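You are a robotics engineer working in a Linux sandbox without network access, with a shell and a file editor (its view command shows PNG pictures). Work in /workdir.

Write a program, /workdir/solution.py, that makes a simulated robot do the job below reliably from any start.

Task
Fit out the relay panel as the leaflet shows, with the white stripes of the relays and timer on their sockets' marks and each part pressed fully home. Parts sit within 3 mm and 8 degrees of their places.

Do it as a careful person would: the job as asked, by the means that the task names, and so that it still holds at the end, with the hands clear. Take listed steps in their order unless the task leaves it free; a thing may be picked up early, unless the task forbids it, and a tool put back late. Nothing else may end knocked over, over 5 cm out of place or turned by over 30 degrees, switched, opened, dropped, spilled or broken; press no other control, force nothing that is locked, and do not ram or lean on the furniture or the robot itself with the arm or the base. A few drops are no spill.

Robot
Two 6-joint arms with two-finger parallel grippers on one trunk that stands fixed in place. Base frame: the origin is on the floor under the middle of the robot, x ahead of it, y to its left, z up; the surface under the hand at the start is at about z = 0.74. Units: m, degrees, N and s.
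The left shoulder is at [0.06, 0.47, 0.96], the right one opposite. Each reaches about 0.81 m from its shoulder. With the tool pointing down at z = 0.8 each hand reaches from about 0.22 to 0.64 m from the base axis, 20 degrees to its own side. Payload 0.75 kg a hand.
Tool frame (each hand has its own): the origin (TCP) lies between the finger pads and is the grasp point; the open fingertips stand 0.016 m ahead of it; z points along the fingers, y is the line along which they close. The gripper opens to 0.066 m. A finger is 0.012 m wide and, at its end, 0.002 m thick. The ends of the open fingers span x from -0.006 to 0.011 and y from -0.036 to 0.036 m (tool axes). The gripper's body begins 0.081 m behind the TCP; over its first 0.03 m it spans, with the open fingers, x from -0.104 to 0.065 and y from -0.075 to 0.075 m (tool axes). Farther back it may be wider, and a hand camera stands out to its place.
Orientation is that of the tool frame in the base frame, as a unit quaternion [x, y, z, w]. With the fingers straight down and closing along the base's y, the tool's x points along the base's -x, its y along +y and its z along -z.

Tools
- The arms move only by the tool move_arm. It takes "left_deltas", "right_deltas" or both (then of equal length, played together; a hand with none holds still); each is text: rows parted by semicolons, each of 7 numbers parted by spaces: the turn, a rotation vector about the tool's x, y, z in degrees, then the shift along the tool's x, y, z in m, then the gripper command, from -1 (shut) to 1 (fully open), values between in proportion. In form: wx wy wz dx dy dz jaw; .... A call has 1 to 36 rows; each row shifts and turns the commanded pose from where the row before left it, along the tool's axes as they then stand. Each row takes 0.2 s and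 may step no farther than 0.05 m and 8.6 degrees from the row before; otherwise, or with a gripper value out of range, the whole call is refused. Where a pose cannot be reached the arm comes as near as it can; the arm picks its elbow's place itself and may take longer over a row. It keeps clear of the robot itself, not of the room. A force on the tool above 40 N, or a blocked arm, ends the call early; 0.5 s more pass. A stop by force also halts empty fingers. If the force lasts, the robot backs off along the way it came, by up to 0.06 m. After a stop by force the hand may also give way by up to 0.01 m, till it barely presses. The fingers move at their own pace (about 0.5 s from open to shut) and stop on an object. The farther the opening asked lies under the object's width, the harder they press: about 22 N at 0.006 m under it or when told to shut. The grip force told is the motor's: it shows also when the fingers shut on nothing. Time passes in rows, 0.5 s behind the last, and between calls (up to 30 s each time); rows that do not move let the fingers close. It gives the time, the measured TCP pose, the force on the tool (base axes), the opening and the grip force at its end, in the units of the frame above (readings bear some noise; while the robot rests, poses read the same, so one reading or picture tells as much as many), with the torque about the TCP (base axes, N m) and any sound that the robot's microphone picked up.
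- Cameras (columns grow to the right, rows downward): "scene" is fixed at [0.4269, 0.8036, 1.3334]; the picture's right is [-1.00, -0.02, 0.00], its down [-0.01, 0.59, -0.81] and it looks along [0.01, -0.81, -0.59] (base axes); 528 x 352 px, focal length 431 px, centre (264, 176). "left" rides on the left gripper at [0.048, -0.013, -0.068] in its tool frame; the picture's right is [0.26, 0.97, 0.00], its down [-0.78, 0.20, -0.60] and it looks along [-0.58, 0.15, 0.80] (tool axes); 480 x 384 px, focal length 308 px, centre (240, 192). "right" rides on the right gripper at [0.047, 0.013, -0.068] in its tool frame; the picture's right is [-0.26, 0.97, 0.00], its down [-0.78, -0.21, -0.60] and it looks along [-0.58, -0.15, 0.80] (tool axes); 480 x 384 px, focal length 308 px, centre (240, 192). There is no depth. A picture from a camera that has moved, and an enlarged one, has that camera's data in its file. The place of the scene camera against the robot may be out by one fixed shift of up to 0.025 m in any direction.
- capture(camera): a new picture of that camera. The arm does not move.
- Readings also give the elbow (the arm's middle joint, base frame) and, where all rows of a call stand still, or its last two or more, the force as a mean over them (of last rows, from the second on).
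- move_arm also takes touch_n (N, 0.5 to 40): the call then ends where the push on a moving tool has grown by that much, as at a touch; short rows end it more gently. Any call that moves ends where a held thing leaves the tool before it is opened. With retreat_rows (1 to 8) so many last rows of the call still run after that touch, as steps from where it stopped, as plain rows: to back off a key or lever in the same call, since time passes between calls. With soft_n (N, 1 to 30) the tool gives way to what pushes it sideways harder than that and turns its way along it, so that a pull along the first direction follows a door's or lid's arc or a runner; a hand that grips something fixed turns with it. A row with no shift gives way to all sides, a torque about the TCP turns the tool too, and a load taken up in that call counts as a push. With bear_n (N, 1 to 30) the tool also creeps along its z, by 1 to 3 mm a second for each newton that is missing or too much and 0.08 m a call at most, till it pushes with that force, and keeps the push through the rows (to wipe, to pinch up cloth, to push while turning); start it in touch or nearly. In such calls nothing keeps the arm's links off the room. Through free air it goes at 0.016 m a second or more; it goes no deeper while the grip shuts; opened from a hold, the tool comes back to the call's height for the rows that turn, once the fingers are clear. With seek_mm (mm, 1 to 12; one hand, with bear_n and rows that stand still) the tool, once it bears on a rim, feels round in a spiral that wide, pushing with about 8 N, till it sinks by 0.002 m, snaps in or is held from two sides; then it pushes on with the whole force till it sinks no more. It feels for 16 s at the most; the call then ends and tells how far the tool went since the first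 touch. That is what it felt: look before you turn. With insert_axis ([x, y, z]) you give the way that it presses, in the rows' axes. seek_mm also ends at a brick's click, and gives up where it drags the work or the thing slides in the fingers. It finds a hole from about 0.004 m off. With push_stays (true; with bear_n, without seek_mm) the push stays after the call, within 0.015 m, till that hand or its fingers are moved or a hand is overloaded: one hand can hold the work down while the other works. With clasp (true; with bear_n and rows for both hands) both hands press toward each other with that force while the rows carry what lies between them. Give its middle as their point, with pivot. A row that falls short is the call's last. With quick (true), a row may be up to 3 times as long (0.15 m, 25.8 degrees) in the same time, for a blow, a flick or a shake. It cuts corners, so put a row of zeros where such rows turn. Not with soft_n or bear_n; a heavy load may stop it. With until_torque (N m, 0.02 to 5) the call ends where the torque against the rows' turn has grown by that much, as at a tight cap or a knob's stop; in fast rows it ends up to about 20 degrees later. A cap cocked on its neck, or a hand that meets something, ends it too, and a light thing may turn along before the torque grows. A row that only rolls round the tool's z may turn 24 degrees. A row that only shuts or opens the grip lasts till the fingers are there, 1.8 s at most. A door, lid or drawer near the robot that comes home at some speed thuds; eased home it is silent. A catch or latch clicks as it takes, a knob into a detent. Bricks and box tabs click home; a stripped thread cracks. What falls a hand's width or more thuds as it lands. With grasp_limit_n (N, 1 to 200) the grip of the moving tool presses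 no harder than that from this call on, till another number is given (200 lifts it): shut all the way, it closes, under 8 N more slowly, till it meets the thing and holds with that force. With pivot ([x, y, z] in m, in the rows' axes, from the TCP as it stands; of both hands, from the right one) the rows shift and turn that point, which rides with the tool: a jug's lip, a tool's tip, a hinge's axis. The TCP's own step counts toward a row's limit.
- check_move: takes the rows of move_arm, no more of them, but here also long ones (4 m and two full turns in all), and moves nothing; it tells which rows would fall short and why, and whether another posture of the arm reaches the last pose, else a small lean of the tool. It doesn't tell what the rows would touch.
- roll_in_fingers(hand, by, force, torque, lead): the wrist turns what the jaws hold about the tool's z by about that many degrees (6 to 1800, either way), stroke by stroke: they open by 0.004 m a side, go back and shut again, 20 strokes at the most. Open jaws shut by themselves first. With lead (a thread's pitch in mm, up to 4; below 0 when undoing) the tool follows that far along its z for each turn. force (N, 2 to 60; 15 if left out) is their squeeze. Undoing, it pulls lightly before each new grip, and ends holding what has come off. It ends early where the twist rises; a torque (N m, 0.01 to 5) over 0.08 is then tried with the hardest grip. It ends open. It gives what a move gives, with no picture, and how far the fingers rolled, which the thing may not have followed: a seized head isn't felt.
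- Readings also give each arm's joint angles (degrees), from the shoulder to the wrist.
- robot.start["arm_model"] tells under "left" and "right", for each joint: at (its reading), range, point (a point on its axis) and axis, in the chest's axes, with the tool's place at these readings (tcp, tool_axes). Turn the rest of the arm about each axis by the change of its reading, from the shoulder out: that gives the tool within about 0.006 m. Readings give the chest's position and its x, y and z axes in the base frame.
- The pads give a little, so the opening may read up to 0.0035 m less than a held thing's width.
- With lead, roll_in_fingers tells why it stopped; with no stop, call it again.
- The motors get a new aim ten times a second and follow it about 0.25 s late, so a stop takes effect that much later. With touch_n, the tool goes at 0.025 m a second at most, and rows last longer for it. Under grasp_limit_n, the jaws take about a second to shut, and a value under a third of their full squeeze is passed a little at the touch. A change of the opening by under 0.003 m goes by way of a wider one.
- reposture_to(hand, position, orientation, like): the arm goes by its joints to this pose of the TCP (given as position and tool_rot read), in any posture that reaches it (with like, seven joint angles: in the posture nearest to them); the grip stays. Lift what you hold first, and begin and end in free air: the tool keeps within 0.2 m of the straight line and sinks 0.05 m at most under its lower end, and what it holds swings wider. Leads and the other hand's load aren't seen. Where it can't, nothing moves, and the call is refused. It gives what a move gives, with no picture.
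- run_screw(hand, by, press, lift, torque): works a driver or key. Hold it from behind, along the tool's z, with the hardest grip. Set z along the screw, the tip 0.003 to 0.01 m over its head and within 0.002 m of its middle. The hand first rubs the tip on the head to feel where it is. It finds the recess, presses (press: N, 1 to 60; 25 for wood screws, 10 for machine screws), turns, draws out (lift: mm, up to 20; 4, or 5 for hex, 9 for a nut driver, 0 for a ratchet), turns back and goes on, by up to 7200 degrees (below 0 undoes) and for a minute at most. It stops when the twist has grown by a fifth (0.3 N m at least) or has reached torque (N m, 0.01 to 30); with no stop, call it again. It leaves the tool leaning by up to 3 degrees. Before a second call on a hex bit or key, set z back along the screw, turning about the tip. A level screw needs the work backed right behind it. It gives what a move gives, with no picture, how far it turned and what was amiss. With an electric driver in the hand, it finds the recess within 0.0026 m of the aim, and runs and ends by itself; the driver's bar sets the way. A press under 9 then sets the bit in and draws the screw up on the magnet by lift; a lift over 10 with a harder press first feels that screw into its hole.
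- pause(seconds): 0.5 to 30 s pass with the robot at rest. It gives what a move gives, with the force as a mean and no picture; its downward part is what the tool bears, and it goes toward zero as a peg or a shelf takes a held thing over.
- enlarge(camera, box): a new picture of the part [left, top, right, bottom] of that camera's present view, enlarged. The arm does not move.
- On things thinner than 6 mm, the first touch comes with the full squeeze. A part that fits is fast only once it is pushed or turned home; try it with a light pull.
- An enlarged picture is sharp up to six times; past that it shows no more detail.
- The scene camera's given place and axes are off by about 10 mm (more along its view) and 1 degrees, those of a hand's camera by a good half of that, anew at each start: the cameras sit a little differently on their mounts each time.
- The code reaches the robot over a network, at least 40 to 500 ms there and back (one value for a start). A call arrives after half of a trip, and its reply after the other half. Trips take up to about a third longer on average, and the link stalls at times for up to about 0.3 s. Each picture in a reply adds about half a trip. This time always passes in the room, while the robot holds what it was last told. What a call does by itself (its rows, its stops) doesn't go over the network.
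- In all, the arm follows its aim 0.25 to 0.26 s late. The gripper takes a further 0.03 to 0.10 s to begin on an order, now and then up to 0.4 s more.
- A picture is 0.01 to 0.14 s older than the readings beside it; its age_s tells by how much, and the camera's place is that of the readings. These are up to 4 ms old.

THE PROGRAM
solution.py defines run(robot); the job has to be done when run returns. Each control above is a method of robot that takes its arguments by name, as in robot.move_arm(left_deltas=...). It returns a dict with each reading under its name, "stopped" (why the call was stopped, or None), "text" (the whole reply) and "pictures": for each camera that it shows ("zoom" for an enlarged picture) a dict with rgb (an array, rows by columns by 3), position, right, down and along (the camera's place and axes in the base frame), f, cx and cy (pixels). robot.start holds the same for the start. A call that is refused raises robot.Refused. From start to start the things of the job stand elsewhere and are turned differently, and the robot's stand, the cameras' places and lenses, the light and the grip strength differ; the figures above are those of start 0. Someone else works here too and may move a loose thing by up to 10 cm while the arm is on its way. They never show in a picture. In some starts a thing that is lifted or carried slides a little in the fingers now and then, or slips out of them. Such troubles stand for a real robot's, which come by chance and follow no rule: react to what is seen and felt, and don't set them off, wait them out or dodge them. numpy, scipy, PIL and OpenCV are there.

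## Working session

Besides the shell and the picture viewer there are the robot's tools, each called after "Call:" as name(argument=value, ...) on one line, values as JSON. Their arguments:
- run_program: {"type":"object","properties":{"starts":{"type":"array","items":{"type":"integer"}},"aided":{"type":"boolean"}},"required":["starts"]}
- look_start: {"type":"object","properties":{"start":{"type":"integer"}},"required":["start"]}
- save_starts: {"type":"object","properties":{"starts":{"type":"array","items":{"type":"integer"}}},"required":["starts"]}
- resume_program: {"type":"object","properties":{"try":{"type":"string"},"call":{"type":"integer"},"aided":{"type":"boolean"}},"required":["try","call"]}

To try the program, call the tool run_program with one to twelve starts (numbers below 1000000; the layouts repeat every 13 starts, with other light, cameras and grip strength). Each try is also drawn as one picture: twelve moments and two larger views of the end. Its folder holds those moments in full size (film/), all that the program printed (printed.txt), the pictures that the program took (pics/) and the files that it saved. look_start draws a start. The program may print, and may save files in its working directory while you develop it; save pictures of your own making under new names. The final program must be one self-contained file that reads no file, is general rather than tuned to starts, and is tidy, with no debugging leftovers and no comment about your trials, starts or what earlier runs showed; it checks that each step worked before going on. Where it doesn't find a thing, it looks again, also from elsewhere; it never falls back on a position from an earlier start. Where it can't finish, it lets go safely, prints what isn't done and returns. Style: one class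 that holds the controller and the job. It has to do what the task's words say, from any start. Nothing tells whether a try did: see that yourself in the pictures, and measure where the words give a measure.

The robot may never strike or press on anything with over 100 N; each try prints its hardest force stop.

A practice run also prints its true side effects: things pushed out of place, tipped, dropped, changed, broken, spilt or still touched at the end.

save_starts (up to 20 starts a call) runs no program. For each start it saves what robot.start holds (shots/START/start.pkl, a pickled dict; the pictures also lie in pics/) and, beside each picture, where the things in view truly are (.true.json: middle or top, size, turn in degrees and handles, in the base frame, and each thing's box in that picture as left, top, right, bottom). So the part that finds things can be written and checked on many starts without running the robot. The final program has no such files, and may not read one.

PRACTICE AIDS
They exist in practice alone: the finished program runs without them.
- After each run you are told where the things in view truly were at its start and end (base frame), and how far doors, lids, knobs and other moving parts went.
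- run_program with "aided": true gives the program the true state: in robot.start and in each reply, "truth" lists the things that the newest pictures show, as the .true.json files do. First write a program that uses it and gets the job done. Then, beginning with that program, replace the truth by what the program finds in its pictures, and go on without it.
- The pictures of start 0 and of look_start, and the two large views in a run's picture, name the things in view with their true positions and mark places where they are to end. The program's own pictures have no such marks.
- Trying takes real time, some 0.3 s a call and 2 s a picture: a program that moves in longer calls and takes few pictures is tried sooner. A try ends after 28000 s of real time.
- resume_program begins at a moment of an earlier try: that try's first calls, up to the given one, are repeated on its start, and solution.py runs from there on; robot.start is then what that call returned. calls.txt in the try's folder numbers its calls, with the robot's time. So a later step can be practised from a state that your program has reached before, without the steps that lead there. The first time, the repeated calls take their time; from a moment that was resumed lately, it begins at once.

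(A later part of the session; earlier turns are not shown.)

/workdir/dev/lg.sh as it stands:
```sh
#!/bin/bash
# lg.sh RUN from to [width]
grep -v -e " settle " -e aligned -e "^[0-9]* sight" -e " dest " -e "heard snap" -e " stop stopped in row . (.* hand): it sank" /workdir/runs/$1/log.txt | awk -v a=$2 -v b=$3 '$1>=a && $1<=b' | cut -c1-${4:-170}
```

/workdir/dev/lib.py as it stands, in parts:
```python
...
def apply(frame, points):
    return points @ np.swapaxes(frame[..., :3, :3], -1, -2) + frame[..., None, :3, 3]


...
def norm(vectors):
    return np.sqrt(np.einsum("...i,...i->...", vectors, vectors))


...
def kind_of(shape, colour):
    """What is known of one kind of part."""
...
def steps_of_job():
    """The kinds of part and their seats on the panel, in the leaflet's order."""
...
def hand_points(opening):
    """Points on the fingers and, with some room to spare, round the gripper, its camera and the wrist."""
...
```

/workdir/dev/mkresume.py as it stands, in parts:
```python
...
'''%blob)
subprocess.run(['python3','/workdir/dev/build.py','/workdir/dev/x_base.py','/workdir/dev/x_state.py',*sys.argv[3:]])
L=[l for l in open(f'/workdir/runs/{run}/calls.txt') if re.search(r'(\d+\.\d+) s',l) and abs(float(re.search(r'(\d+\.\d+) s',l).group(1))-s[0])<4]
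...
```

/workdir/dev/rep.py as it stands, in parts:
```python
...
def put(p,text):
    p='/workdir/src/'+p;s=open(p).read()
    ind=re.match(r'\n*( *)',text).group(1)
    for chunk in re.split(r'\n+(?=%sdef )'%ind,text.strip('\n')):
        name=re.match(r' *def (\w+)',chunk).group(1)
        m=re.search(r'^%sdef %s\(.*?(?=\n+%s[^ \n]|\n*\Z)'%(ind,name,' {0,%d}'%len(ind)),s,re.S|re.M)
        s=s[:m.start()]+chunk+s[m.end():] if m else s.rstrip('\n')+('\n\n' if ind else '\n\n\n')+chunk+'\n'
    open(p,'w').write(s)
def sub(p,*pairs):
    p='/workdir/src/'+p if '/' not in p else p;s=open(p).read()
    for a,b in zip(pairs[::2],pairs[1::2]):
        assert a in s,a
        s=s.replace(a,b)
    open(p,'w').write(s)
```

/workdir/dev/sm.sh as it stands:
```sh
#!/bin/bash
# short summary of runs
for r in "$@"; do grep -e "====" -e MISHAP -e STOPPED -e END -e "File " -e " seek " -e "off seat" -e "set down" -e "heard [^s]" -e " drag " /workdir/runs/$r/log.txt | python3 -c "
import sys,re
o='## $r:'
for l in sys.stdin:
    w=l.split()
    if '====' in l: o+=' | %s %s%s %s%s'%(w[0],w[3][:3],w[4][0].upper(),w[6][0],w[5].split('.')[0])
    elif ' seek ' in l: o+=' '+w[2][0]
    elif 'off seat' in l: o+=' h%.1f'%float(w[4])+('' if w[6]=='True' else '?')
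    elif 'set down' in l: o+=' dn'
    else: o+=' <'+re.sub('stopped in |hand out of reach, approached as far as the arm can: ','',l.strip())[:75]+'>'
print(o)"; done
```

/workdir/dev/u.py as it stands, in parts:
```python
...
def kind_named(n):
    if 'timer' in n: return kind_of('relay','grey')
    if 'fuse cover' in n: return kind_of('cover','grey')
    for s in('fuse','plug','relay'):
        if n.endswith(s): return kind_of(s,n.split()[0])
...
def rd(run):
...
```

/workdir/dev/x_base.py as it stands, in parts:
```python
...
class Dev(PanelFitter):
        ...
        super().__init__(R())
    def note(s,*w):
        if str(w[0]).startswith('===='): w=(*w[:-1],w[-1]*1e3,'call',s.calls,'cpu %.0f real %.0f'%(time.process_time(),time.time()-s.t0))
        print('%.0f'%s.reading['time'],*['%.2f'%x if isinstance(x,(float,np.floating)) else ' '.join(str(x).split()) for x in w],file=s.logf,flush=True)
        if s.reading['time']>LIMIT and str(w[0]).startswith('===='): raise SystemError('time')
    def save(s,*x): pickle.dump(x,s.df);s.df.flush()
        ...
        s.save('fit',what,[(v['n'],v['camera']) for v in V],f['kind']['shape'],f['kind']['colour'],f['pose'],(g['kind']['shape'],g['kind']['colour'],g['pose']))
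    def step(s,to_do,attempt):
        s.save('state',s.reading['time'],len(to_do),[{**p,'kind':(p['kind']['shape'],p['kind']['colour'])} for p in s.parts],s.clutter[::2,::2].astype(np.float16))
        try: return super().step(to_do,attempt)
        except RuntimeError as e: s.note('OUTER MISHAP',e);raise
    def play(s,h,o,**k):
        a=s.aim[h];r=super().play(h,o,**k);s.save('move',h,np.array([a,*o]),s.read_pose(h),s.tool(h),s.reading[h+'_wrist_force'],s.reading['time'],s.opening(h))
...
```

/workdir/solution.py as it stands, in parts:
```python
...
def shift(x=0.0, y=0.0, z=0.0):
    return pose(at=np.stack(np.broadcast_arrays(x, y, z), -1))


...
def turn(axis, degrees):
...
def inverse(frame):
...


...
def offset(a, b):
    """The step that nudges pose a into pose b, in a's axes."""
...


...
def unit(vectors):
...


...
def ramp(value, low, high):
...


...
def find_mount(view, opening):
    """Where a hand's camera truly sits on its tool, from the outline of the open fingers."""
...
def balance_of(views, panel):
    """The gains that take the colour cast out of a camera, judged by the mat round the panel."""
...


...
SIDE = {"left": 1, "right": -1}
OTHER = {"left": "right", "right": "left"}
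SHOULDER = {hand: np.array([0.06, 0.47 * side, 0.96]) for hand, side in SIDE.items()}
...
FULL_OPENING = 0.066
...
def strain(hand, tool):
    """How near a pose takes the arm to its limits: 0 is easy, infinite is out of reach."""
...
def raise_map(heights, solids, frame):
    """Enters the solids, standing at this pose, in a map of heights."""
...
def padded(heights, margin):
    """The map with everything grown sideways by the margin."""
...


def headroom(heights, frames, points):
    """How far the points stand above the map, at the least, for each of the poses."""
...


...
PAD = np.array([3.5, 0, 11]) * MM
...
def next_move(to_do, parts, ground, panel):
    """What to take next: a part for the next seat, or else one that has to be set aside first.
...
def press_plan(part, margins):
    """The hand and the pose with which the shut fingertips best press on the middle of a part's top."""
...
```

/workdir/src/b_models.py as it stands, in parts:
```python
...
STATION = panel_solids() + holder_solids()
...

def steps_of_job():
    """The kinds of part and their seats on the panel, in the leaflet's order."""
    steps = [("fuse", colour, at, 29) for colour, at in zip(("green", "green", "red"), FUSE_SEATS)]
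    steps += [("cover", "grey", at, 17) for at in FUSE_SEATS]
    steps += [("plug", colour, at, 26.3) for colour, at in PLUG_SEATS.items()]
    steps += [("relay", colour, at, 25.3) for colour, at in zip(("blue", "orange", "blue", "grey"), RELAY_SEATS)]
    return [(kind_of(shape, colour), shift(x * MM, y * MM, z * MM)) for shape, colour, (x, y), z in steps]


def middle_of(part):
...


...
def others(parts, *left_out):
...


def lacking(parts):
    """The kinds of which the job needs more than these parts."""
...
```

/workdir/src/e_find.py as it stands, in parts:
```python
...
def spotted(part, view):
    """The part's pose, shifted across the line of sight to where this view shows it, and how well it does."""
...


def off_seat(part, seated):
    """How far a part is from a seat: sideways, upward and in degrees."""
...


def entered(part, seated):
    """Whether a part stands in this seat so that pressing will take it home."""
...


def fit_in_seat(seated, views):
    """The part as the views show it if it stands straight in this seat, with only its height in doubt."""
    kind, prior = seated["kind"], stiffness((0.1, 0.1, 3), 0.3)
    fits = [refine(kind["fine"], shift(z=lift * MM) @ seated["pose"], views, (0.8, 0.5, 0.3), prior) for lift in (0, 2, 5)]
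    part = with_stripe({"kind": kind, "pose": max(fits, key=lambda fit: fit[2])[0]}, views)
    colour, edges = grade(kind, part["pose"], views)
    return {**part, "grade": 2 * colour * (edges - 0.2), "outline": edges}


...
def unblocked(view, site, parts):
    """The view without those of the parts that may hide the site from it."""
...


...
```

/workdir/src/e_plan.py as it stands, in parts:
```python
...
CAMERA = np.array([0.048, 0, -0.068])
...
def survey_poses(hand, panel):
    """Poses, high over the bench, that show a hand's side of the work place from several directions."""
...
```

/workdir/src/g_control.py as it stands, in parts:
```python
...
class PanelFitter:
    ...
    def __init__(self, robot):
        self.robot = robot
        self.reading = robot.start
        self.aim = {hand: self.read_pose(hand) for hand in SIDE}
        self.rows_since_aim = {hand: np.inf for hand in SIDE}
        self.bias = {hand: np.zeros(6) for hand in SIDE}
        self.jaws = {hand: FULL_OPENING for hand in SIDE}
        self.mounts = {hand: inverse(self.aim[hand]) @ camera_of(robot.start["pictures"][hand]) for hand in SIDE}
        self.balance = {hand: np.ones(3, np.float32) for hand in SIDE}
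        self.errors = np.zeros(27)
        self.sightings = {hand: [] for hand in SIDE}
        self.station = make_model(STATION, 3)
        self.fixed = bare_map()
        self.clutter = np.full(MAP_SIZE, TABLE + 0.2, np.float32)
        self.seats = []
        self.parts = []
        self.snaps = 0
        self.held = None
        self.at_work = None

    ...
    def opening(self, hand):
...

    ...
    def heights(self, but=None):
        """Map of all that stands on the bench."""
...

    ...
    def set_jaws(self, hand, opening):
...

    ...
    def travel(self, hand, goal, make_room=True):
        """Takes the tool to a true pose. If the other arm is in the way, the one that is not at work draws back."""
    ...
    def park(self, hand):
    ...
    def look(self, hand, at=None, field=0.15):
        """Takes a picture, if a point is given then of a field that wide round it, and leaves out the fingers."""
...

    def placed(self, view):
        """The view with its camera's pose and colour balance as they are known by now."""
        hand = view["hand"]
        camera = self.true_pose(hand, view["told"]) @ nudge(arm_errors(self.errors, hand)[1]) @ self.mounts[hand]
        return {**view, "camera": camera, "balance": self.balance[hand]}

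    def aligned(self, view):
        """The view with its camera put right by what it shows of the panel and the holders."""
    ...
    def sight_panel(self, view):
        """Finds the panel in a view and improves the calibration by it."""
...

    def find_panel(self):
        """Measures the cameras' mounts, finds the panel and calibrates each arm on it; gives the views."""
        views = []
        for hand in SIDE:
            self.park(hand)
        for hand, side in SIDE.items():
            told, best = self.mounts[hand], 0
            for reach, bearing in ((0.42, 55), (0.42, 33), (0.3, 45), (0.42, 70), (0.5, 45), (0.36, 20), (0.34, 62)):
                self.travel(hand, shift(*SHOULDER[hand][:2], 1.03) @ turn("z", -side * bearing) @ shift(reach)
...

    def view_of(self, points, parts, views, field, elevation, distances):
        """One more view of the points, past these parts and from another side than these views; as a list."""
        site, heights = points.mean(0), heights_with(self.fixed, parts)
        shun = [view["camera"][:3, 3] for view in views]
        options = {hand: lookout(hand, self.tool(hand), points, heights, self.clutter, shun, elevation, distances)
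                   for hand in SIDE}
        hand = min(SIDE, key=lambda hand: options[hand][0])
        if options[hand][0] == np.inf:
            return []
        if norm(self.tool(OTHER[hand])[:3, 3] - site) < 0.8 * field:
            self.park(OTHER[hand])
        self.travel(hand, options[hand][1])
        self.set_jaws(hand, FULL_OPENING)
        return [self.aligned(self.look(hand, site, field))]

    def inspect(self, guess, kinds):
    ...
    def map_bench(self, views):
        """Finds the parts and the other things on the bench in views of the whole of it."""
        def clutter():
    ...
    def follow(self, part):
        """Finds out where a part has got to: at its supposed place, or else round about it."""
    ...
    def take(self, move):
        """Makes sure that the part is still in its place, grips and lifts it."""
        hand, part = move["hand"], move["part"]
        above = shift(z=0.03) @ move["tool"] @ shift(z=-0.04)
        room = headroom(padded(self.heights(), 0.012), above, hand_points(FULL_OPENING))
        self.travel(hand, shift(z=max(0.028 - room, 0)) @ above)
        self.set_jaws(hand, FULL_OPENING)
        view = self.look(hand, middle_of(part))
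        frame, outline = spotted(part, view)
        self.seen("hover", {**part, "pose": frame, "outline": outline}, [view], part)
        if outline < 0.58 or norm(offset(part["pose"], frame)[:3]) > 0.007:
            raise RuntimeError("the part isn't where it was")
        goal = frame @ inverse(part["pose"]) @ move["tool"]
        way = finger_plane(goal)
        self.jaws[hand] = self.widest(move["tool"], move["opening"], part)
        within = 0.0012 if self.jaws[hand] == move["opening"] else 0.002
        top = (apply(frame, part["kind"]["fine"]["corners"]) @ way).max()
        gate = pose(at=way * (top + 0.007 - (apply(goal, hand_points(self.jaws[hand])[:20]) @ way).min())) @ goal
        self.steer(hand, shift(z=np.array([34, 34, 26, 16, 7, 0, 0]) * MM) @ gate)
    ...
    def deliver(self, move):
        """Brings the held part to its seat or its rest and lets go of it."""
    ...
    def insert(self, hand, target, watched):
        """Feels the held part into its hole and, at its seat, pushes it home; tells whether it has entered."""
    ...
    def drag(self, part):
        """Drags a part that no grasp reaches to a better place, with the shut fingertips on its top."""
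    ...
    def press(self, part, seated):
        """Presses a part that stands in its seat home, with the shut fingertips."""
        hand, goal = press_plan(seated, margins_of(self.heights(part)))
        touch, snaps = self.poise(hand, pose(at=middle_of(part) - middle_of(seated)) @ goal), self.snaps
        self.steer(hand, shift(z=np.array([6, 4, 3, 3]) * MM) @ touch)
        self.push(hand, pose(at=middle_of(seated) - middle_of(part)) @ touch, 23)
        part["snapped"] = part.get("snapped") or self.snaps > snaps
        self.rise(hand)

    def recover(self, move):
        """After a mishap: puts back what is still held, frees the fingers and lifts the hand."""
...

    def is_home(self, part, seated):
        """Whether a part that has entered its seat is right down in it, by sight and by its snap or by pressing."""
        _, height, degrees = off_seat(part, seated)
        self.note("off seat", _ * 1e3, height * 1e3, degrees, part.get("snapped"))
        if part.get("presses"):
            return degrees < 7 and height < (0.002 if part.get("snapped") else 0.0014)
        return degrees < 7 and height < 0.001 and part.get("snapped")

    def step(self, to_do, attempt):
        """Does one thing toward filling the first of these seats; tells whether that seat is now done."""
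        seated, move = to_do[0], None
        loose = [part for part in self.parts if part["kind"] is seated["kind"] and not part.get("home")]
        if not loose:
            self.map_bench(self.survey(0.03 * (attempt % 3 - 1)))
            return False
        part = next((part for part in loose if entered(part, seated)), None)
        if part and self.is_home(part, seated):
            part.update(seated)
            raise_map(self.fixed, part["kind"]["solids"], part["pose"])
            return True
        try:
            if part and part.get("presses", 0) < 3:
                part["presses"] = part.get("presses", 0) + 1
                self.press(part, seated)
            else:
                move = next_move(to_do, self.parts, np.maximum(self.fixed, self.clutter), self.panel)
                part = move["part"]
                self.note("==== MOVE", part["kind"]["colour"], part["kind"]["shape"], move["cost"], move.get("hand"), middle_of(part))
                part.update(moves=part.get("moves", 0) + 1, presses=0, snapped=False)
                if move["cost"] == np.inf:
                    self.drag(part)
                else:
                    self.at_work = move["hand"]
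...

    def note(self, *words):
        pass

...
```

```bash
cd /workdir/dev && cat > t_moved.py <<'EOF'
"""RUN..: truth jumps of parts that were not the one being handled"""
from u import *
import re
for r in sys.argv[1:]:
    D=rd(r);last={};moves=[(float(l.split()[0]),' '.join(l.split()[3:5]),l.split()[6]) for l in open(glob.glob(f'/workdir/runs/{r}/log.txt')[0]) if '====' in l]
    for v in D['view']:
        for t in v['truth']:
            key=t.get('id',t['name'])
            if 'id' not in t and sum(k is kind_named(t['name']) for k,_ in steps_of_job())>1:
                c=[k for k in last if isinstance(k,tuple) and k[0]==t['name']];key=min(c,key=lambda k:norm(last[k][1]-t['centre']),default=None)
                if key is None or norm(last[key][1]-t['centre'])>.004:
                    m=[m for m in moves if m[0]<v['t']]
                    if m and kind_of(*m[-1][1].split()[::-1]) is not kind_named(t['name']): print(r,'new',t['name'],v['t'],t['centre'],m[-1])
                    key=(t['name'],len(last))
            elif key in last and norm(last[key][1]-t['centre'])>.004:
                m=[m for m in moves if m[0]<last[key][0]+1]
                if not m or kind_of(*m[-1][1].split()[::-1]) is not kind_named(t['name']): print(r,t['name'],last[key][0],v['t'],last[key][1],(t['centre']-last[key][1])*1e3,[m for m in moves if m[0]<v['t']][-1:])
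            last[key]=(v['t'],np.array(t['centre']))
EOF
python3 t_moved.py 028_start73 028_start75 028_start76 028_start77 028_start80 028_start83 027_start65 027_start66 027_start68 027_start69 027_start71 027_start72; cat > t_tmp.py <<'EOF'
from u import *
D=rd('028_start83')
print(D['view'][100]['truth'][0])
for v in D['view']:
    if 1400<v['t']<1700: print(int(v['t']),[np.round(t['centre'],2) for t in v['truth'] if 'blue topped' in t['name'] and t['centre'][0]<.35],end=' ')
EOF
python3 t_tmp.py
```

```text
028_start73 leaflet 143.6 204.9 [0.78 0.15 0.87] [ -63. -670.    0.] []
028_start73 leaflet 204.9 212.2 [ 0.71 -0.52  0.87] [ 63. 670.   0.] []
028_start73 leaflet 744.2 744.2 [0.78 0.15 0.87] [ -63. -670.    0.] [(738.0, 'grey cover', 'right')]
028_start73 leaflet 744.2 768.3 [ 0.71 -0.52  0.87] [ 63. 670.   0.] [(738.0, 'grey cover', 'right')]
028_start75 leaflet 109.8 171.7 [ 0.8  -0.1   0.87] [ -85. -568.    0.] []
028_start75 leaflet 171.7 182.5 [ 0.71 -0.67  0.87] [ 85. 568.   0.] []
028_start75 leaflet 182.5 225.9 [ 0.8  -0.1   0.87] [ -85. -568.    0.] []
028_start75 leaflet 225.9 239.0 [ 0.71 -0.67  0.87] [ 85. 568.   0.] []
028_start75 leaflet 257.5 263.4 [ 0.8  -0.1   0.87] [ -85. -568.    0.] []
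028_start75 leaflet 267.1 285.8 [ 0.71 -0.67  0.87] [ 85. 568.   0.] []
028_start75 leaflet 373.7 377.0 [ 0.8  -0.1   0.87] [ -85. -568.    0.] []
028_start75 leaflet 377.0 383.1 [ 0.71 -0.67  0.87] [ 85. 568.   0.] []
028_start75 leaflet 383.1 398.4 [ 0.8  -0.1   0.87] [ -85. -568.    0.] [(391.0, 'green fuse', 'right')]
028_start75 leaflet 398.4 416.9 [ 0.71 -0.67  0.87] [ 85. 568.   0.] [(391.0, 'green fuse', 'right')]
028_start77 leaflet 98.7 133.0 [0.85 0.05 0.87] [ -82. -621.    0.] []
028_start77 leaflet 136.3 140.7 [ 0.76 -0.57  0.87] [ 82. 621.   0.] []
028_start77 leaflet 140.7 180.3 [0.85 0.05 0.87] [ -82. -621.    0.] []
028_start77 leaflet 180.3 180.3 [ 0.76 -0.57  0.87] [ 82. 621.   0.] []
028_start77 leaflet 236.4 236.4 [0.85 0.05 0.87] [ -82. -621.    0.] []
028_start77 leaflet 236.4 244.6 [ 0.76 -0.57  0.87] [ 82. 621.   0.] []
028_start77 leaflet 248.5 248.5 [0.85 0.05 0.87] [ -82. -621.    0.] []
028_start77 leaflet 248.5 254.8 [ 0.76 -0.57  0.87] [ 82. 621.   0.] []
028_start77 leaflet 254.8 258.4 [0.85 0.05 0.87] [ -82. -621.    0.] []
028_start77 leaflet 258.4 262.9 [ 0.76 -0.57  0.87] [ 82. 621.   0.] []
028_start77 leaflet 262.9 262.9 [0.85 0.05 0.87] [ -82. -621.    0.] []
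028_start77 leaflet 275.7 275.7 [ 0.76 -0.57  0.87] [ 82. 621.   0.] []
028_start77 leaflet 284.2 337.1 [0.85 0.05 0.87] [ -82. -621.    0.] []
028_start77 leaflet 357.8 428.4 [ 0.76 -0.57  0.87] [ 82. 621.   0.] [(403.0, 'green fuse', 'left')]
028_start77 leaflet 465.6 465.6 [0.85 0.05 0.87] [ -82. -621.    0.] [(461.0, 'green fuse', 'right')]
028_start77 leaflet 465.6 488.3 [ 0.76 -0.57  0.87] [ 82. 621.   0.] [(461.0, 'green fuse', 'right')]
028_start77 leaflet 752.3 759.4 [0.85 0.05 0.87] [ -82. -621.    0.] [(752.0, 'grey cover', 'right')]
028_start77 leaflet 759.4 759.4 [ 0.76 -0.57  0.87] [ 82. 621.   0.] [(752.0, 'grey cover', 'right')]
028_start77 leaflet 900.6 900.6 [0.85 0.05 0.87] [ -82. -621.    0.] [(895.0, 'yellow plug', 'right')]
028_start77 leaflet 900.6 921.8 [ 0.76 -0.57  0.87] [ 82. 621.   0.] [(895.0, 'yellow plug', 'right')]
028_start77 leaflet 1322.9 1322.9 [0.85 0.05 0.87] [ -82. -621.    0.] [(1287.0, 'orange relay', 'left')]
028_start77 leaflet 1322.9 1322.9 [ 0.76 -0.57  0.87] [ 82. 621.   0.] [(1287.0, 'orange relay', 'left')]
028_start77 leaflet 1322.9 1322.9 [0.85 0.05 0.87] [ -82. -621.    0.] [(1287.0, 'orange relay', 'left')]
028_start77 leaflet 1322.9 1326.4 [ 0.76 -0.57  0.87] [ 82. 621.   0.] [(1287.0, 'orange relay', 'left')]
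028_start77 leaflet 1326.4 1326.4 [0.85 0.05 0.87] [ -82. -621.    0.] [(1287.0, 'orange relay', 'left')]
028_start77 leaflet 1326.4 1326.4 [ 0.76 -0.57  0.87] [ 82. 621.   0.] [(1287.0, 'orange relay', 'left')]
028_start77 leaflet 1326.4 1326.4 [0.85 0.05 0.87] [ -82. -621.    0.] [(1287.0, 'orange relay', 'left')]
028_start77 leaflet 1326.4 1367.6 [ 0.76 -0.57  0.87] [ 82. 621.   0.] [(1287.0, 'orange relay', 'left')]
028_start77 leaflet 1650.2 1650.2 [0.85 0.05 0.87] [ -82. -621.    0.] [(1568.0, 'grey relay', 'right')]
028_start83 black link plug 367.6 370.4 [0.35 0.22 0.76] [ 30.  31. -13.] []
027_start65 leaflet 363.2 366.2 [0.84 0.11 0.87] [ -74. -629.    0.] []
027_start65 leaflet 366.2 370.8 [ 0.76 -0.52  0.87] [ 74. 629.   0.] []
027_start66 grey timer 1338.6 1366.7 [0.53 0.11 0.77] [ 1.  4. -6.] [(1287.0, 'blue relay', 'left')]
027_start68 leaflet 142.8 156.1 [0.81 0.03 0.87] [ -41. -553.    0.] []
027_start68 leaflet 159.4 167.3 [ 0.76 -0.52  0.87] [ 41. 553.   0.] []
027_start68 leaflet 244.8 249.5 [0.81 0.03 0.87] [ -41. -553.    0.] []
027_start68 leaflet 253.7 260.6 [ 0.76 -0.52  0.87] [ 41. 553.   0.] []
027_start68 leaflet 410.9 415.1 [0.81 0.03 0.87] [ -41. -553.    0.] []
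027_start68 leaflet 415.1 419.3 [ 0.76 -0.52  0.87] [ 41. 553.   0.] []
027_start68 leaflet 423.4 427.8 [0.81 0.03 0.87] [ -41. -553.    0.] []
027_start68 leaflet 427.8 452.7 [ 0.76 -0.52  0.87] [ 41. 553.   0.] [(439.0, 'green fuse', 'left')]
027_start69 leaflet 165.3 168.5 [ 0.79 -0.01  0.87] [ -30. -508.    0.] []
027_start69 leaflet 172.2 179.7 [ 0.76 -0.52  0.87] [ 30. 508.   0.] []
027_start72 leaflet 102.0 122.8 [ 0.79 -0.21  0.87] [ -77. -558.    0.] []
027_start72 leaflet 147.8 147.8 [ 0.71 -0.77  0.87] [ 77. 558.   0.] []
027_start72 leaflet 200.1 227.2 [ 0.79 -0.21  0.87] [ -77. -558.    0.] []
027_start72 leaflet 227.2 227.2 [ 0.71 -0.77  0.87] [ 77. 558.   0.] []
027_start72 leaflet 227.2 231.7 [ 0.79 -0.21  0.87] [ -77. -558.    0.] []
027_start72 leaflet 231.7 246.4 [ 0.71 -0.77  0.87] [ 77. 558.   0.] []
027_start72 leaflet 246.4 246.4 [ 0.79 -0.21  0.87] [ -77. -558.    0.] []
027_start72 leaflet 246.4 252.0 [ 0.71 -0.77  0.87] [ 77. 558.   0.] []
027_start72 leaflet 303.1 303.1 [ 0.79 -0.21  0.87] [ -77. -558.    0.] []
027_start72 leaflet 303.1 307.3 [ 0.71 -0.77  0.87] [ 77. 558.   0.] []
027_start72 leaflet 556.9 566.0 [ 0.79 -0.21  0.87] [ -77. -558.    0.] [(557.0, 'grey cover', 'right')]
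027_start72 leaflet 566.0 566.0 [ 0.71 -0.77  0.87] [ 77. 558.   0.] [(557.0, 'grey cover', 'right')]
027_start72 leaflet 693.3 693.3 [ 0.79 -0.21  0.87] [ -77. -558.    0.] [(688.0, 'grey cover', 'right')]
027_start72 leaflet 693.3 721.5 [ 0.71 -0.77  0.87] [ 77. 558.   0.] [(688.0, 'grey cover', 'right')]
027_start72 leaflet 1082.3 1082.3 [ 0.79 -0.21  0.87] [ -77. -558.    0.] [(1054.0, 'black plug', 'right')]
027_start72 leaflet 1082.3 1082.3 [ 0.71 -0.77  0.87] [ 77. 558.   0.] [(1054.0, 'black plug', 'right')]
027_start72 leaflet 1082.3 1082.3 [ 0.79 -0.21  0.87] [ -77. -558.    0.] [(1054.0, 'black plug', 'right')]
027_start72 leaflet 1082.3 1096.1 [ 0.71 -0.77  0.87] [ 77. 558.   0.] [(1054.0, 'black plug', 'right')]
027_start72 leaflet 1096.1 1096.1 [ 0.79 -0.21  0.87] [ -77. -558.    0.] [(1054.0, 'black plug', 'right')]
027_start72 leaflet 1096.1 1108.5 [ 0.71 -0.77  0.87] [ 77. 558.   0.] [(1108.0, 'black plug', 'right')]
027_start72 leaflet 1115.6 1115.6 [ 0.79 -0.21  0.87] [ -77. -558.    0.] [(1108.0, 'black plug', 'right')]
027_start72 leaflet 1115.6 1138.3 [ 0.71 -0.77  0.87] [ 77. 558.   0.] [(1108.0, 'black plug', 'right')]
{'name': 'blue topped relay', 'centre': [0.322, 0.194, 0.756], 'size': [0.033, 0.033, 0.065], 'yaw': 134.0, 'tilt': 90, 'foot_top_z': [0.74, 0.773]}
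1417 [array([0.32, 0.19, 0.76])] 1428 [array([0.32, 0.19, 0.76])] 1439 [array([0.32, 0.19, 0.76])] 1458 [array([0.32, 0.19, 0.76])] 1458 [array([0.32, 0.19, 0.76])] 1474 [array([0.32, 0.19, 0.76])] 1485 [array([0.32, 0.19, 0.76])] 1494 [array([0.32, 0.19, 0.76])] 1512 [array([0.32, 0.19, 0.76])] 1512 [array([0.32, 0.19, 0.76])] 1515 [array([0.32, 0.19, 0.76])] 1515 [array([0.32, 0.19, 0.76])] 1551 [array([0.32, 0.19, 0.76])] 1561 [array([0.32, 0.19, 0.76])] 1573 [array([0.32, 0.19, 0.76])] 1593 [array([0.32, 0.19, 0.76])] 1593 [array([0.32, 0.19, 0.76])] 1596 [array([0.32, 0.19, 0.76])] 1596 [array([0.32, 0.19, 0.76])] 1601 [array([0.32, 0.19, 0.76])] 1601 [array([0.32, 0.19, 0.76])] 1626 [array([0.32, 0.19, 0.76])] 1632 [array([0.32, 0.19, 0.76])] 1636 [array([0.32, 0.19, 0.76])] 1657 [array([0.32, 0.19, 0.76])] 1666 [array([0.32, 0.19, 0.76])] 1677 [array([0.32, 0.19, 0.76])] 1682 [array([0.32, 0.19, 0.76])] 1686 [array([0.32, 0.19, 0.76])] 1692 [array([0.32, 0.19, 0.76])] 
```

```bash
cd /workdir/dev && sed -i "s/        for t in v\['truth'\]:/        for t in [t for t in v['truth'] if t['name']!='leaflet']:/" t_moved.py; cat > t_tmp.py <<'EOF'
from u import *
D=rd('028_start83')
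last=None
for v in D['view']:
    if 200<v['t']<400:
        c=[(t['name'][:7],t['centre'],t['tilt']) for t in v['truth'] if ('blue topped' in t['name'] and t['centre'][0]<.36) or 'black link' in t['name']]
        if c and (v['t']>335): print(v['n'],v['t'],v['hand'],c)
hp=hand_points(.066)
for h,O,R,T,F,t,op in D['move']:
    if 338<t<373: print(h,t,len(O),O[0][:3,3],T[:3,3],'low',apply(O,hp)[...,2].min().round(3))
EOF
python3 t_tmp.py; ../dev/lg.sh 028_start83 335 390 100
```

```text
47 337.7 right [('blue to', [0.322, 0.125, 0.772], 0), ('black l', [0.353, 0.222, 0.759], 0)]
48 340.2 right [('blue to', [0.322, 0.125, 0.772], 0), ('black l', [0.353, 0.222, 0.759], 0)]
49 345.2 right [('blue to', [0.322, 0.125, 0.772], 0), ('black l', [0.353, 0.222, 0.759], 0)]
50 348.8 left [('blue to', [0.322, 0.125, 0.772], 0), ('black l', [0.353, 0.222, 0.759], 0)]
51 355.2 right [('blue to', [0.322, 0.125, 0.772], 0), ('black l', [0.353, 0.222, 0.759], 0)]
52 363.6 left [('blue to', [0.322, 0.125, 0.772], 0), ('black l', [0.353, 0.222, 0.759], 0)]
53 367.6 left [('blue to', [0.322, 0.125, 0.772], 0), ('black l', [0.353, 0.222, 0.759], 0)]
54 370.4 left [('blue to', [0.322, 0.194, 0.756], 90), ('black l', [0.383, 0.253, 0.746], 90)]
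55 376.2 left [('blue to', [0.322, 0.194, 0.756], 90), ('black l', [0.383, 0.253, 0.746], 90)]
56 378.9 left [('blue to', [0.322, 0.194, 0.756], 90), ('black l', [0.383, 0.253, 0.746], 90)]
57 388.7 right [('blue to', [0.322, 0.194, 0.756], 90), ('black l', [0.383, 0.253, 0.746], 90)]
58 395.0 right [('blue to', [0.322, 0.194, 0.756], 90), ('black l', [0.383, 0.253, 0.746], 90)]
right 340.2 9 [ 0.52 -0.07  0.88] [ 0.46 -0.06  0.89] low 0.837
right 345.2 22 [ 0.46 -0.06  0.91] [ 0.51 -0.22  0.88] low 0.837
left 348.8 14 [0.27 0.46 1.1 ] [0.42 0.26 0.87] low 0.85
left 352.2 14 [0.44 0.26 0.88] [0.27 0.47 1.09] low 0.85
right 355.2 13 [ 0.52 -0.22  0.9 ] [0.41 0.07 0.9 ] low 0.862
right 360.6 23 [0.42 0.08 0.91] [ 0.27 -0.47  1.09] low 0.875
left 363.6 13 [0.27 0.46 1.1 ] [0.34 0.28 0.87] low 0.845
left 367.6 17 [0.35 0.27 0.88] [0.27 0.12 0.89] low 0.845
left 370.4 10 [0.27 0.11 0.89] [0.35 0.11 0.86] low 0.849
338 inspect [46, 47] greF g 1.03 o 0.83 moved [-1.1 0.6 0.8] 3 err [-0.7 -1. 0.6] tilt 0 9 yaw -70.0
345 inspect [48, 49] greF g 0.90 o 0.81 moved [ 0.4 0.1 -1.4] 1 err [-0.2 -0.3 -1.4] tilt 0 1 yaw 65
355 inspect [50, 51] bluP g 1.24 o 0.83 moved [ 0.1 -0. -1. ] 0 err [ 0.3 -0.4 -0.2] tilt 0 0 yaw 46
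368 inspect [52, 53] blaP g 1.14 o 0.82 moved [ 0.9 -2.3 1.2] 0 err [ 0.1 -1.5 -1. ] tilt 0 0 yaw 50
376 inspect [54, 55] yelP g 1.13 o 0.83 moved [0.3 1. 2.9] 0 err [-1. 0.3 0.2] tilt 0 0 yaw 27.00 26
389 inspect [56, 57] oraR g 0.98 o 0.85 moved [-0.7 0.7 1.2] 0 err [-1. -0.7 0.4] tilt 0 0 yaw 92.00
389 pass True 3 []
389 pass False 16 []
389 pass True 6 []
389 ==== MOVE green fuse 4.47 right [ 641.4 -145.9 747.6] call 139 cpu 53 real 374
```

```bash
cd /workdir/dev && cat > t_tmp.py <<'EOF'
from rep import *
put('e_plan.py','''
def hover_pose(hand, tool, heights):
    """A pose on the way to a grasp, clear of all things, from which the hand's camera sees the part."""
    backs = np.array([0.04, 0.07, 0.1, 0.14])
    poses = shift(z=0.03) @ tool @ shift(z=-backs)
    lifts = (0.028 - headroom(padded(heights, 0.012), poses, hand_points(FULL_OPENING))).clip(0)
    poses = shift(z=lifts) @ poses
    ahead = unit(apply(inverse(poses) @ tool, PAD[None])[:, 0] - CAMERA)
    return poses[np.argmin(lifts + backs + ramp(ahead[:, 0], -0.15, 0.3) + np.isinf(strain(hand, poses)))]
''')
sub('g_control.py','''        above = shift(z=0.03) @ move["tool"] @ shift(z=-0.04)
        room = headroom(padded(self.heights(), 0.012), above, hand_points(FULL_OPENING))
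        self.travel(hand, shift(z=max(0.028 - room, 0)) @ above)
''','''        self.travel(hand, hover_pose(hand, move["tool"], self.heights()))
''','''        frame, outline = spotted(part, view)
''','''        frame, outline = spotted(part, unblocked(view, middle_of(part), others(self.parts, part)))
''','if outline < 0.58 or','if outline < 0.52 or',
'''    def placed(self, view):''','''    def look_from(self, hand, tool, at=None, field=0.15):
        """A list of the one view from this pose; it is empty if the arm doesn't get there."""
        try:
            self.travel(hand, tool)
        except RuntimeError:
            return []
        self.set_jaws(hand, FULL_OPENING)
        return [self.look(hand, at, field)]

    def placed(self, view):''')
s=open('/workdir/src/g_control.py').read()
a=s.index('    def find_panel');b=s.index('    def view_of')
s=s[:a]+'''    def scout(self, hand):
        """Looks round till the hand's camera has seen the panel twice, and measures its mount; gives the views."""
        told, best, views = self.mounts[hand], 0, []
        for reach, bearing in ((0.42, 55), (0.42, 33), (0.3, 45), (0.42, 70), (0.5, 45), (0.36, 20), (0.34, 62)):
            place = shift(*SHOULDER[hand][:2], 1.03) @ turn("z", -SIDE[hand] * bearing) @ shift(reach)
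            for view in self.look_from(hand, place @ turn("y", 180)):
                if best < 0.7:
                    mount, support = find_mount({**view, "camera": told, "free": np.ones_like(view["free"])},
                                                self.opening(hand))
                    self.note("mount", support, offset(told, mount) * U)
                    if support > best:
                        self.mounts[hand], best = mount, support
                        view = self.look(hand)
                views.append(view)
                self.sight_panel(view)
            if len(self.sightings[hand]) >= 2:
                break
        if not self.sightings[hand]:
            raise RuntimeError("the relay panel is nowhere to be seen")
        return views

    def find_panel(self):
        """Finds the panel and calibrates each arm on it; gives the views."""
        views = []
        for hand in SIDE:
            self.park(OTHER[hand])
            own = self.scout(hand)
            for tool in survey_poses(hand, self.panel):
                for view in self.look_from(hand, tool):
                    own.append(view)
                    self.sight_panel(view)
            self.balance[hand] = balance_of([self.placed(view) for view in own], self.panel)
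            views += own
        raise_map(self.fixed, STATION, self.panel)
        self.seats = [{"kind": kind, "pose": self.panel @ seat, "home": True} for kind, seat in steps_of_job()]
        return [self.placed(view) for view in views]

    def search_bench(self):
        """Looks over the whole bench again, each time from other places, and every other time for all loose parts."""
        self.searches += 1
        aside, views = 0.03 * (-1) ** self.searches * (self.searches % 3 > 0), []
        if self.searches % 2 == 0:
            self.parts = [part for part in self.parts if part.get("home")]
        for hand in SIDE:
            self.park(OTHER[hand])
            for tool in survey_poses(hand, self.panel @ shift(-aside, SIDE[hand] * abs(aside))):
                views += [self.aligned(view) for view in self.look_from(hand, tool)]
        self.map_bench(views)

'''+s[b:]
a=s.index('    def step(self');b=s.index('    def note(self')
s=s[:a]+'''    def advance(self, to_do, part):
        """Does one thing toward filling the first of these seats, in which this part, if any, already stands."""
        move = None
        if not part or part.get("presses", 0) >= 3:
            move = next_move(to_do, self.parts, np.maximum(self.fixed, self.clutter), self.panel)
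            part = move["part"]
            self.note("==== MOVE", part["kind"]["colour"], part["kind"]["shape"], move["cost"], move.get("hand"), middle_of(part))
            part.update(moves=part.get("moves", 0) + 1, presses=0, snapped=False)
        try:
            if not move:
                self.press(part, to_do[0])
            elif move["cost"] == np.inf:
                self.drag(part)
            else:
                self.take(move)
                self.deliver(move)
            part["failed"] = []
        except self.mishaps as mishap:
            print(f"{name_of(part['kind'])}: {mishap}")
            self.note("MISHAP", mishap)
            if move and "tool" in move:
                part.setdefault("failed", []).append(move["tool"])
            self.recover(move)
        self.at_work = None
        self.follow(part)

    def fill(self, to_do):
        """Works at the first of these seats till a part is seen to be home in it; tells whether one is."""
        seated, searches = to_do[0], self.searches
        for attempts_left in range(12, -1, -1):
            self.note("step", len(to_do))
            loose = [part for part in self.parts if part["kind"] is seated["kind"] and not part.get("home")]
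            part = next((part for part in loose if entered(part, seated)), None)
            if part and is_home(part, seated):
                self.note("off seat", *np.multiply(off_seat(part, seated), (1e3, 1e3, 1)), part.get("snapped"))
                part.update(seated)
                raise_map(self.fixed, part["kind"]["solids"], part["pose"])
                return True
            if not attempts_left or not (loose or self.searches < searches + 3):
                break
            try:
                if loose:
                    self.advance(to_do, part)
                else:
                    self.search_bench()
            except self.mishaps as mishap:
                print(f"{name_of(seated['kind'])}: {mishap}")
                self.note("OUTER MISHAP", mishap)
        return False

    def work(self, to_do):
        """Fills these seats in turn. One that gives trouble is put off, once, to the end of its step."""
        put_off = []
        while to_do:
            done, seated, to_do = self.fill(to_do), to_do[0], to_do[1:]
            if not done:
                if any(seated is other for other in put_off):
                    raise RuntimeError(f"the {name_of(seated['kind'])} can't be fitted")
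                put_off.append(seated)
                to_do.insert(sum(other["kind"]["shape"] == seated["kind"]["shape"] for other in to_do), seated)

    def fit_out(self):
        """Does the whole job, takes the hands clear and prints what is left undone."""
        try:
            self.map_bench(self.find_panel())
            if lacking(self.parts):
                self.search_bench()
            self.work(self.seats)
        except self.mishaps as mishap:
            print("Stopped:", mishap)
        for hand in SIDE:
            with contextlib.suppress(*self.mishaps):
                self.park(hand)
        names = [name_of(kind) for kind in lacking([part for part in self.parts if part.get("home")])]
        print("Not fitted: " + ", ".join(names) if names else "All parts are fitted.")

'''+s[b:]
a=s.index('    def is_home');b=s.index('    def advance')
s=s[:a]+s[b:]
open('/workdir/src/g_control.py','w').write(s)
sub('e_find.py','''def fit_in_seat(''','''def is_home(part, seated):
    """Whether a part that has entered its seat is right down in it, by sight and by its snap or by pressing."""
    _, height, degrees = off_seat(part, seated)
    if part.get("presses"):
        return degrees < 7 and height < (0.002 if part.get("snapped") else 0.0014)
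    return degrees < 7 and height < 0.001 and part.get("snapped")


def fit_in_seat(''')
sub('b_models.py','''def steps_of_job''','''def name_of(kind):
    name = f"{kind['colour']} {kind['shape']}"
    return {"grey cover": "fuse cover", "grey relay": "timer"}.get(name, name)


def steps_of_job''')
sub('g_control.py','''        self.travel(hand, options[hand][1])
        self.set_jaws(hand, FULL_OPENING)
        return [self.aligned(self.look(hand, site, field))]
''','''        return [self.aligned(view) for view in self.look_from(hand, options[hand][1], site, field)]
''','''        self.reading = robot.start
''','''        self.mishaps = (RuntimeError, ValueError, robot.Refused)
        self.reading = robot.start
''','''        self.snaps = 0
''','''        self.snaps = 0
        self.searches = 0
''','''        hand, part = move["hand"], move["part"]
        self.travel(hand, hover''','''        hand, part = move["hand"], move["part"]
        self.at_work = hand
        self.travel(hand, hover''','''        hand, goal = press_plan(''','''        part["presses"] = part.get("presses", 0) + 1
        self.note("PRESS", *np.multiply(off_seat(part, seated), (1e3, 1e3, 1)), part.get("snapped"))
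        hand, goal = press_plan(''')
sub('/workdir/dev/x_base.py','''    def step(s,to_do,attempt):
        s.save('state',s.reading['time'],len(to_do),[{**p,'kind':(p['kind']['shape'],p['kind']['colour'])} for p in s.parts],s.clutter[::2,::2].astype(np.float16))
        try: return super().step(to_do,attempt)
        except RuntimeError as e: s.note('OUTER MISHAP',e);raise
''','','''    def note(s,*w):
''','''    def note(s,*w):
        if w[0]=='step': return s.save('state',s.reading['time'],w[1],[{**p,'kind':(p['kind']['shape'],p['kind']['colour'])} for p in s.parts],s.clutter[::2,::2].astype(np.float16))
        if 'MISHAP' in str(w[0]) and not isinstance(w[1],RuntimeError): w=(*w,[l for l in traceback.format_exc().splitlines() if 'File' in l][-4:])
''')
EOF
python3 t_tmp.py && sed -i 's/-e MISHAP/-e MISHAP -e PRESS/' sm.sh && python3 build.py x_base.py && python3 -c "import ast;ast.parse(open('/workdir/solution.py').read())"; grep -n "self.survey\|self.step\|is_home" ../src/*.py
```

```text
../src/e_find.py:247:def is_home(part, seated):
../src/g_control.py:621:            if part and is_home(part, seated):
```

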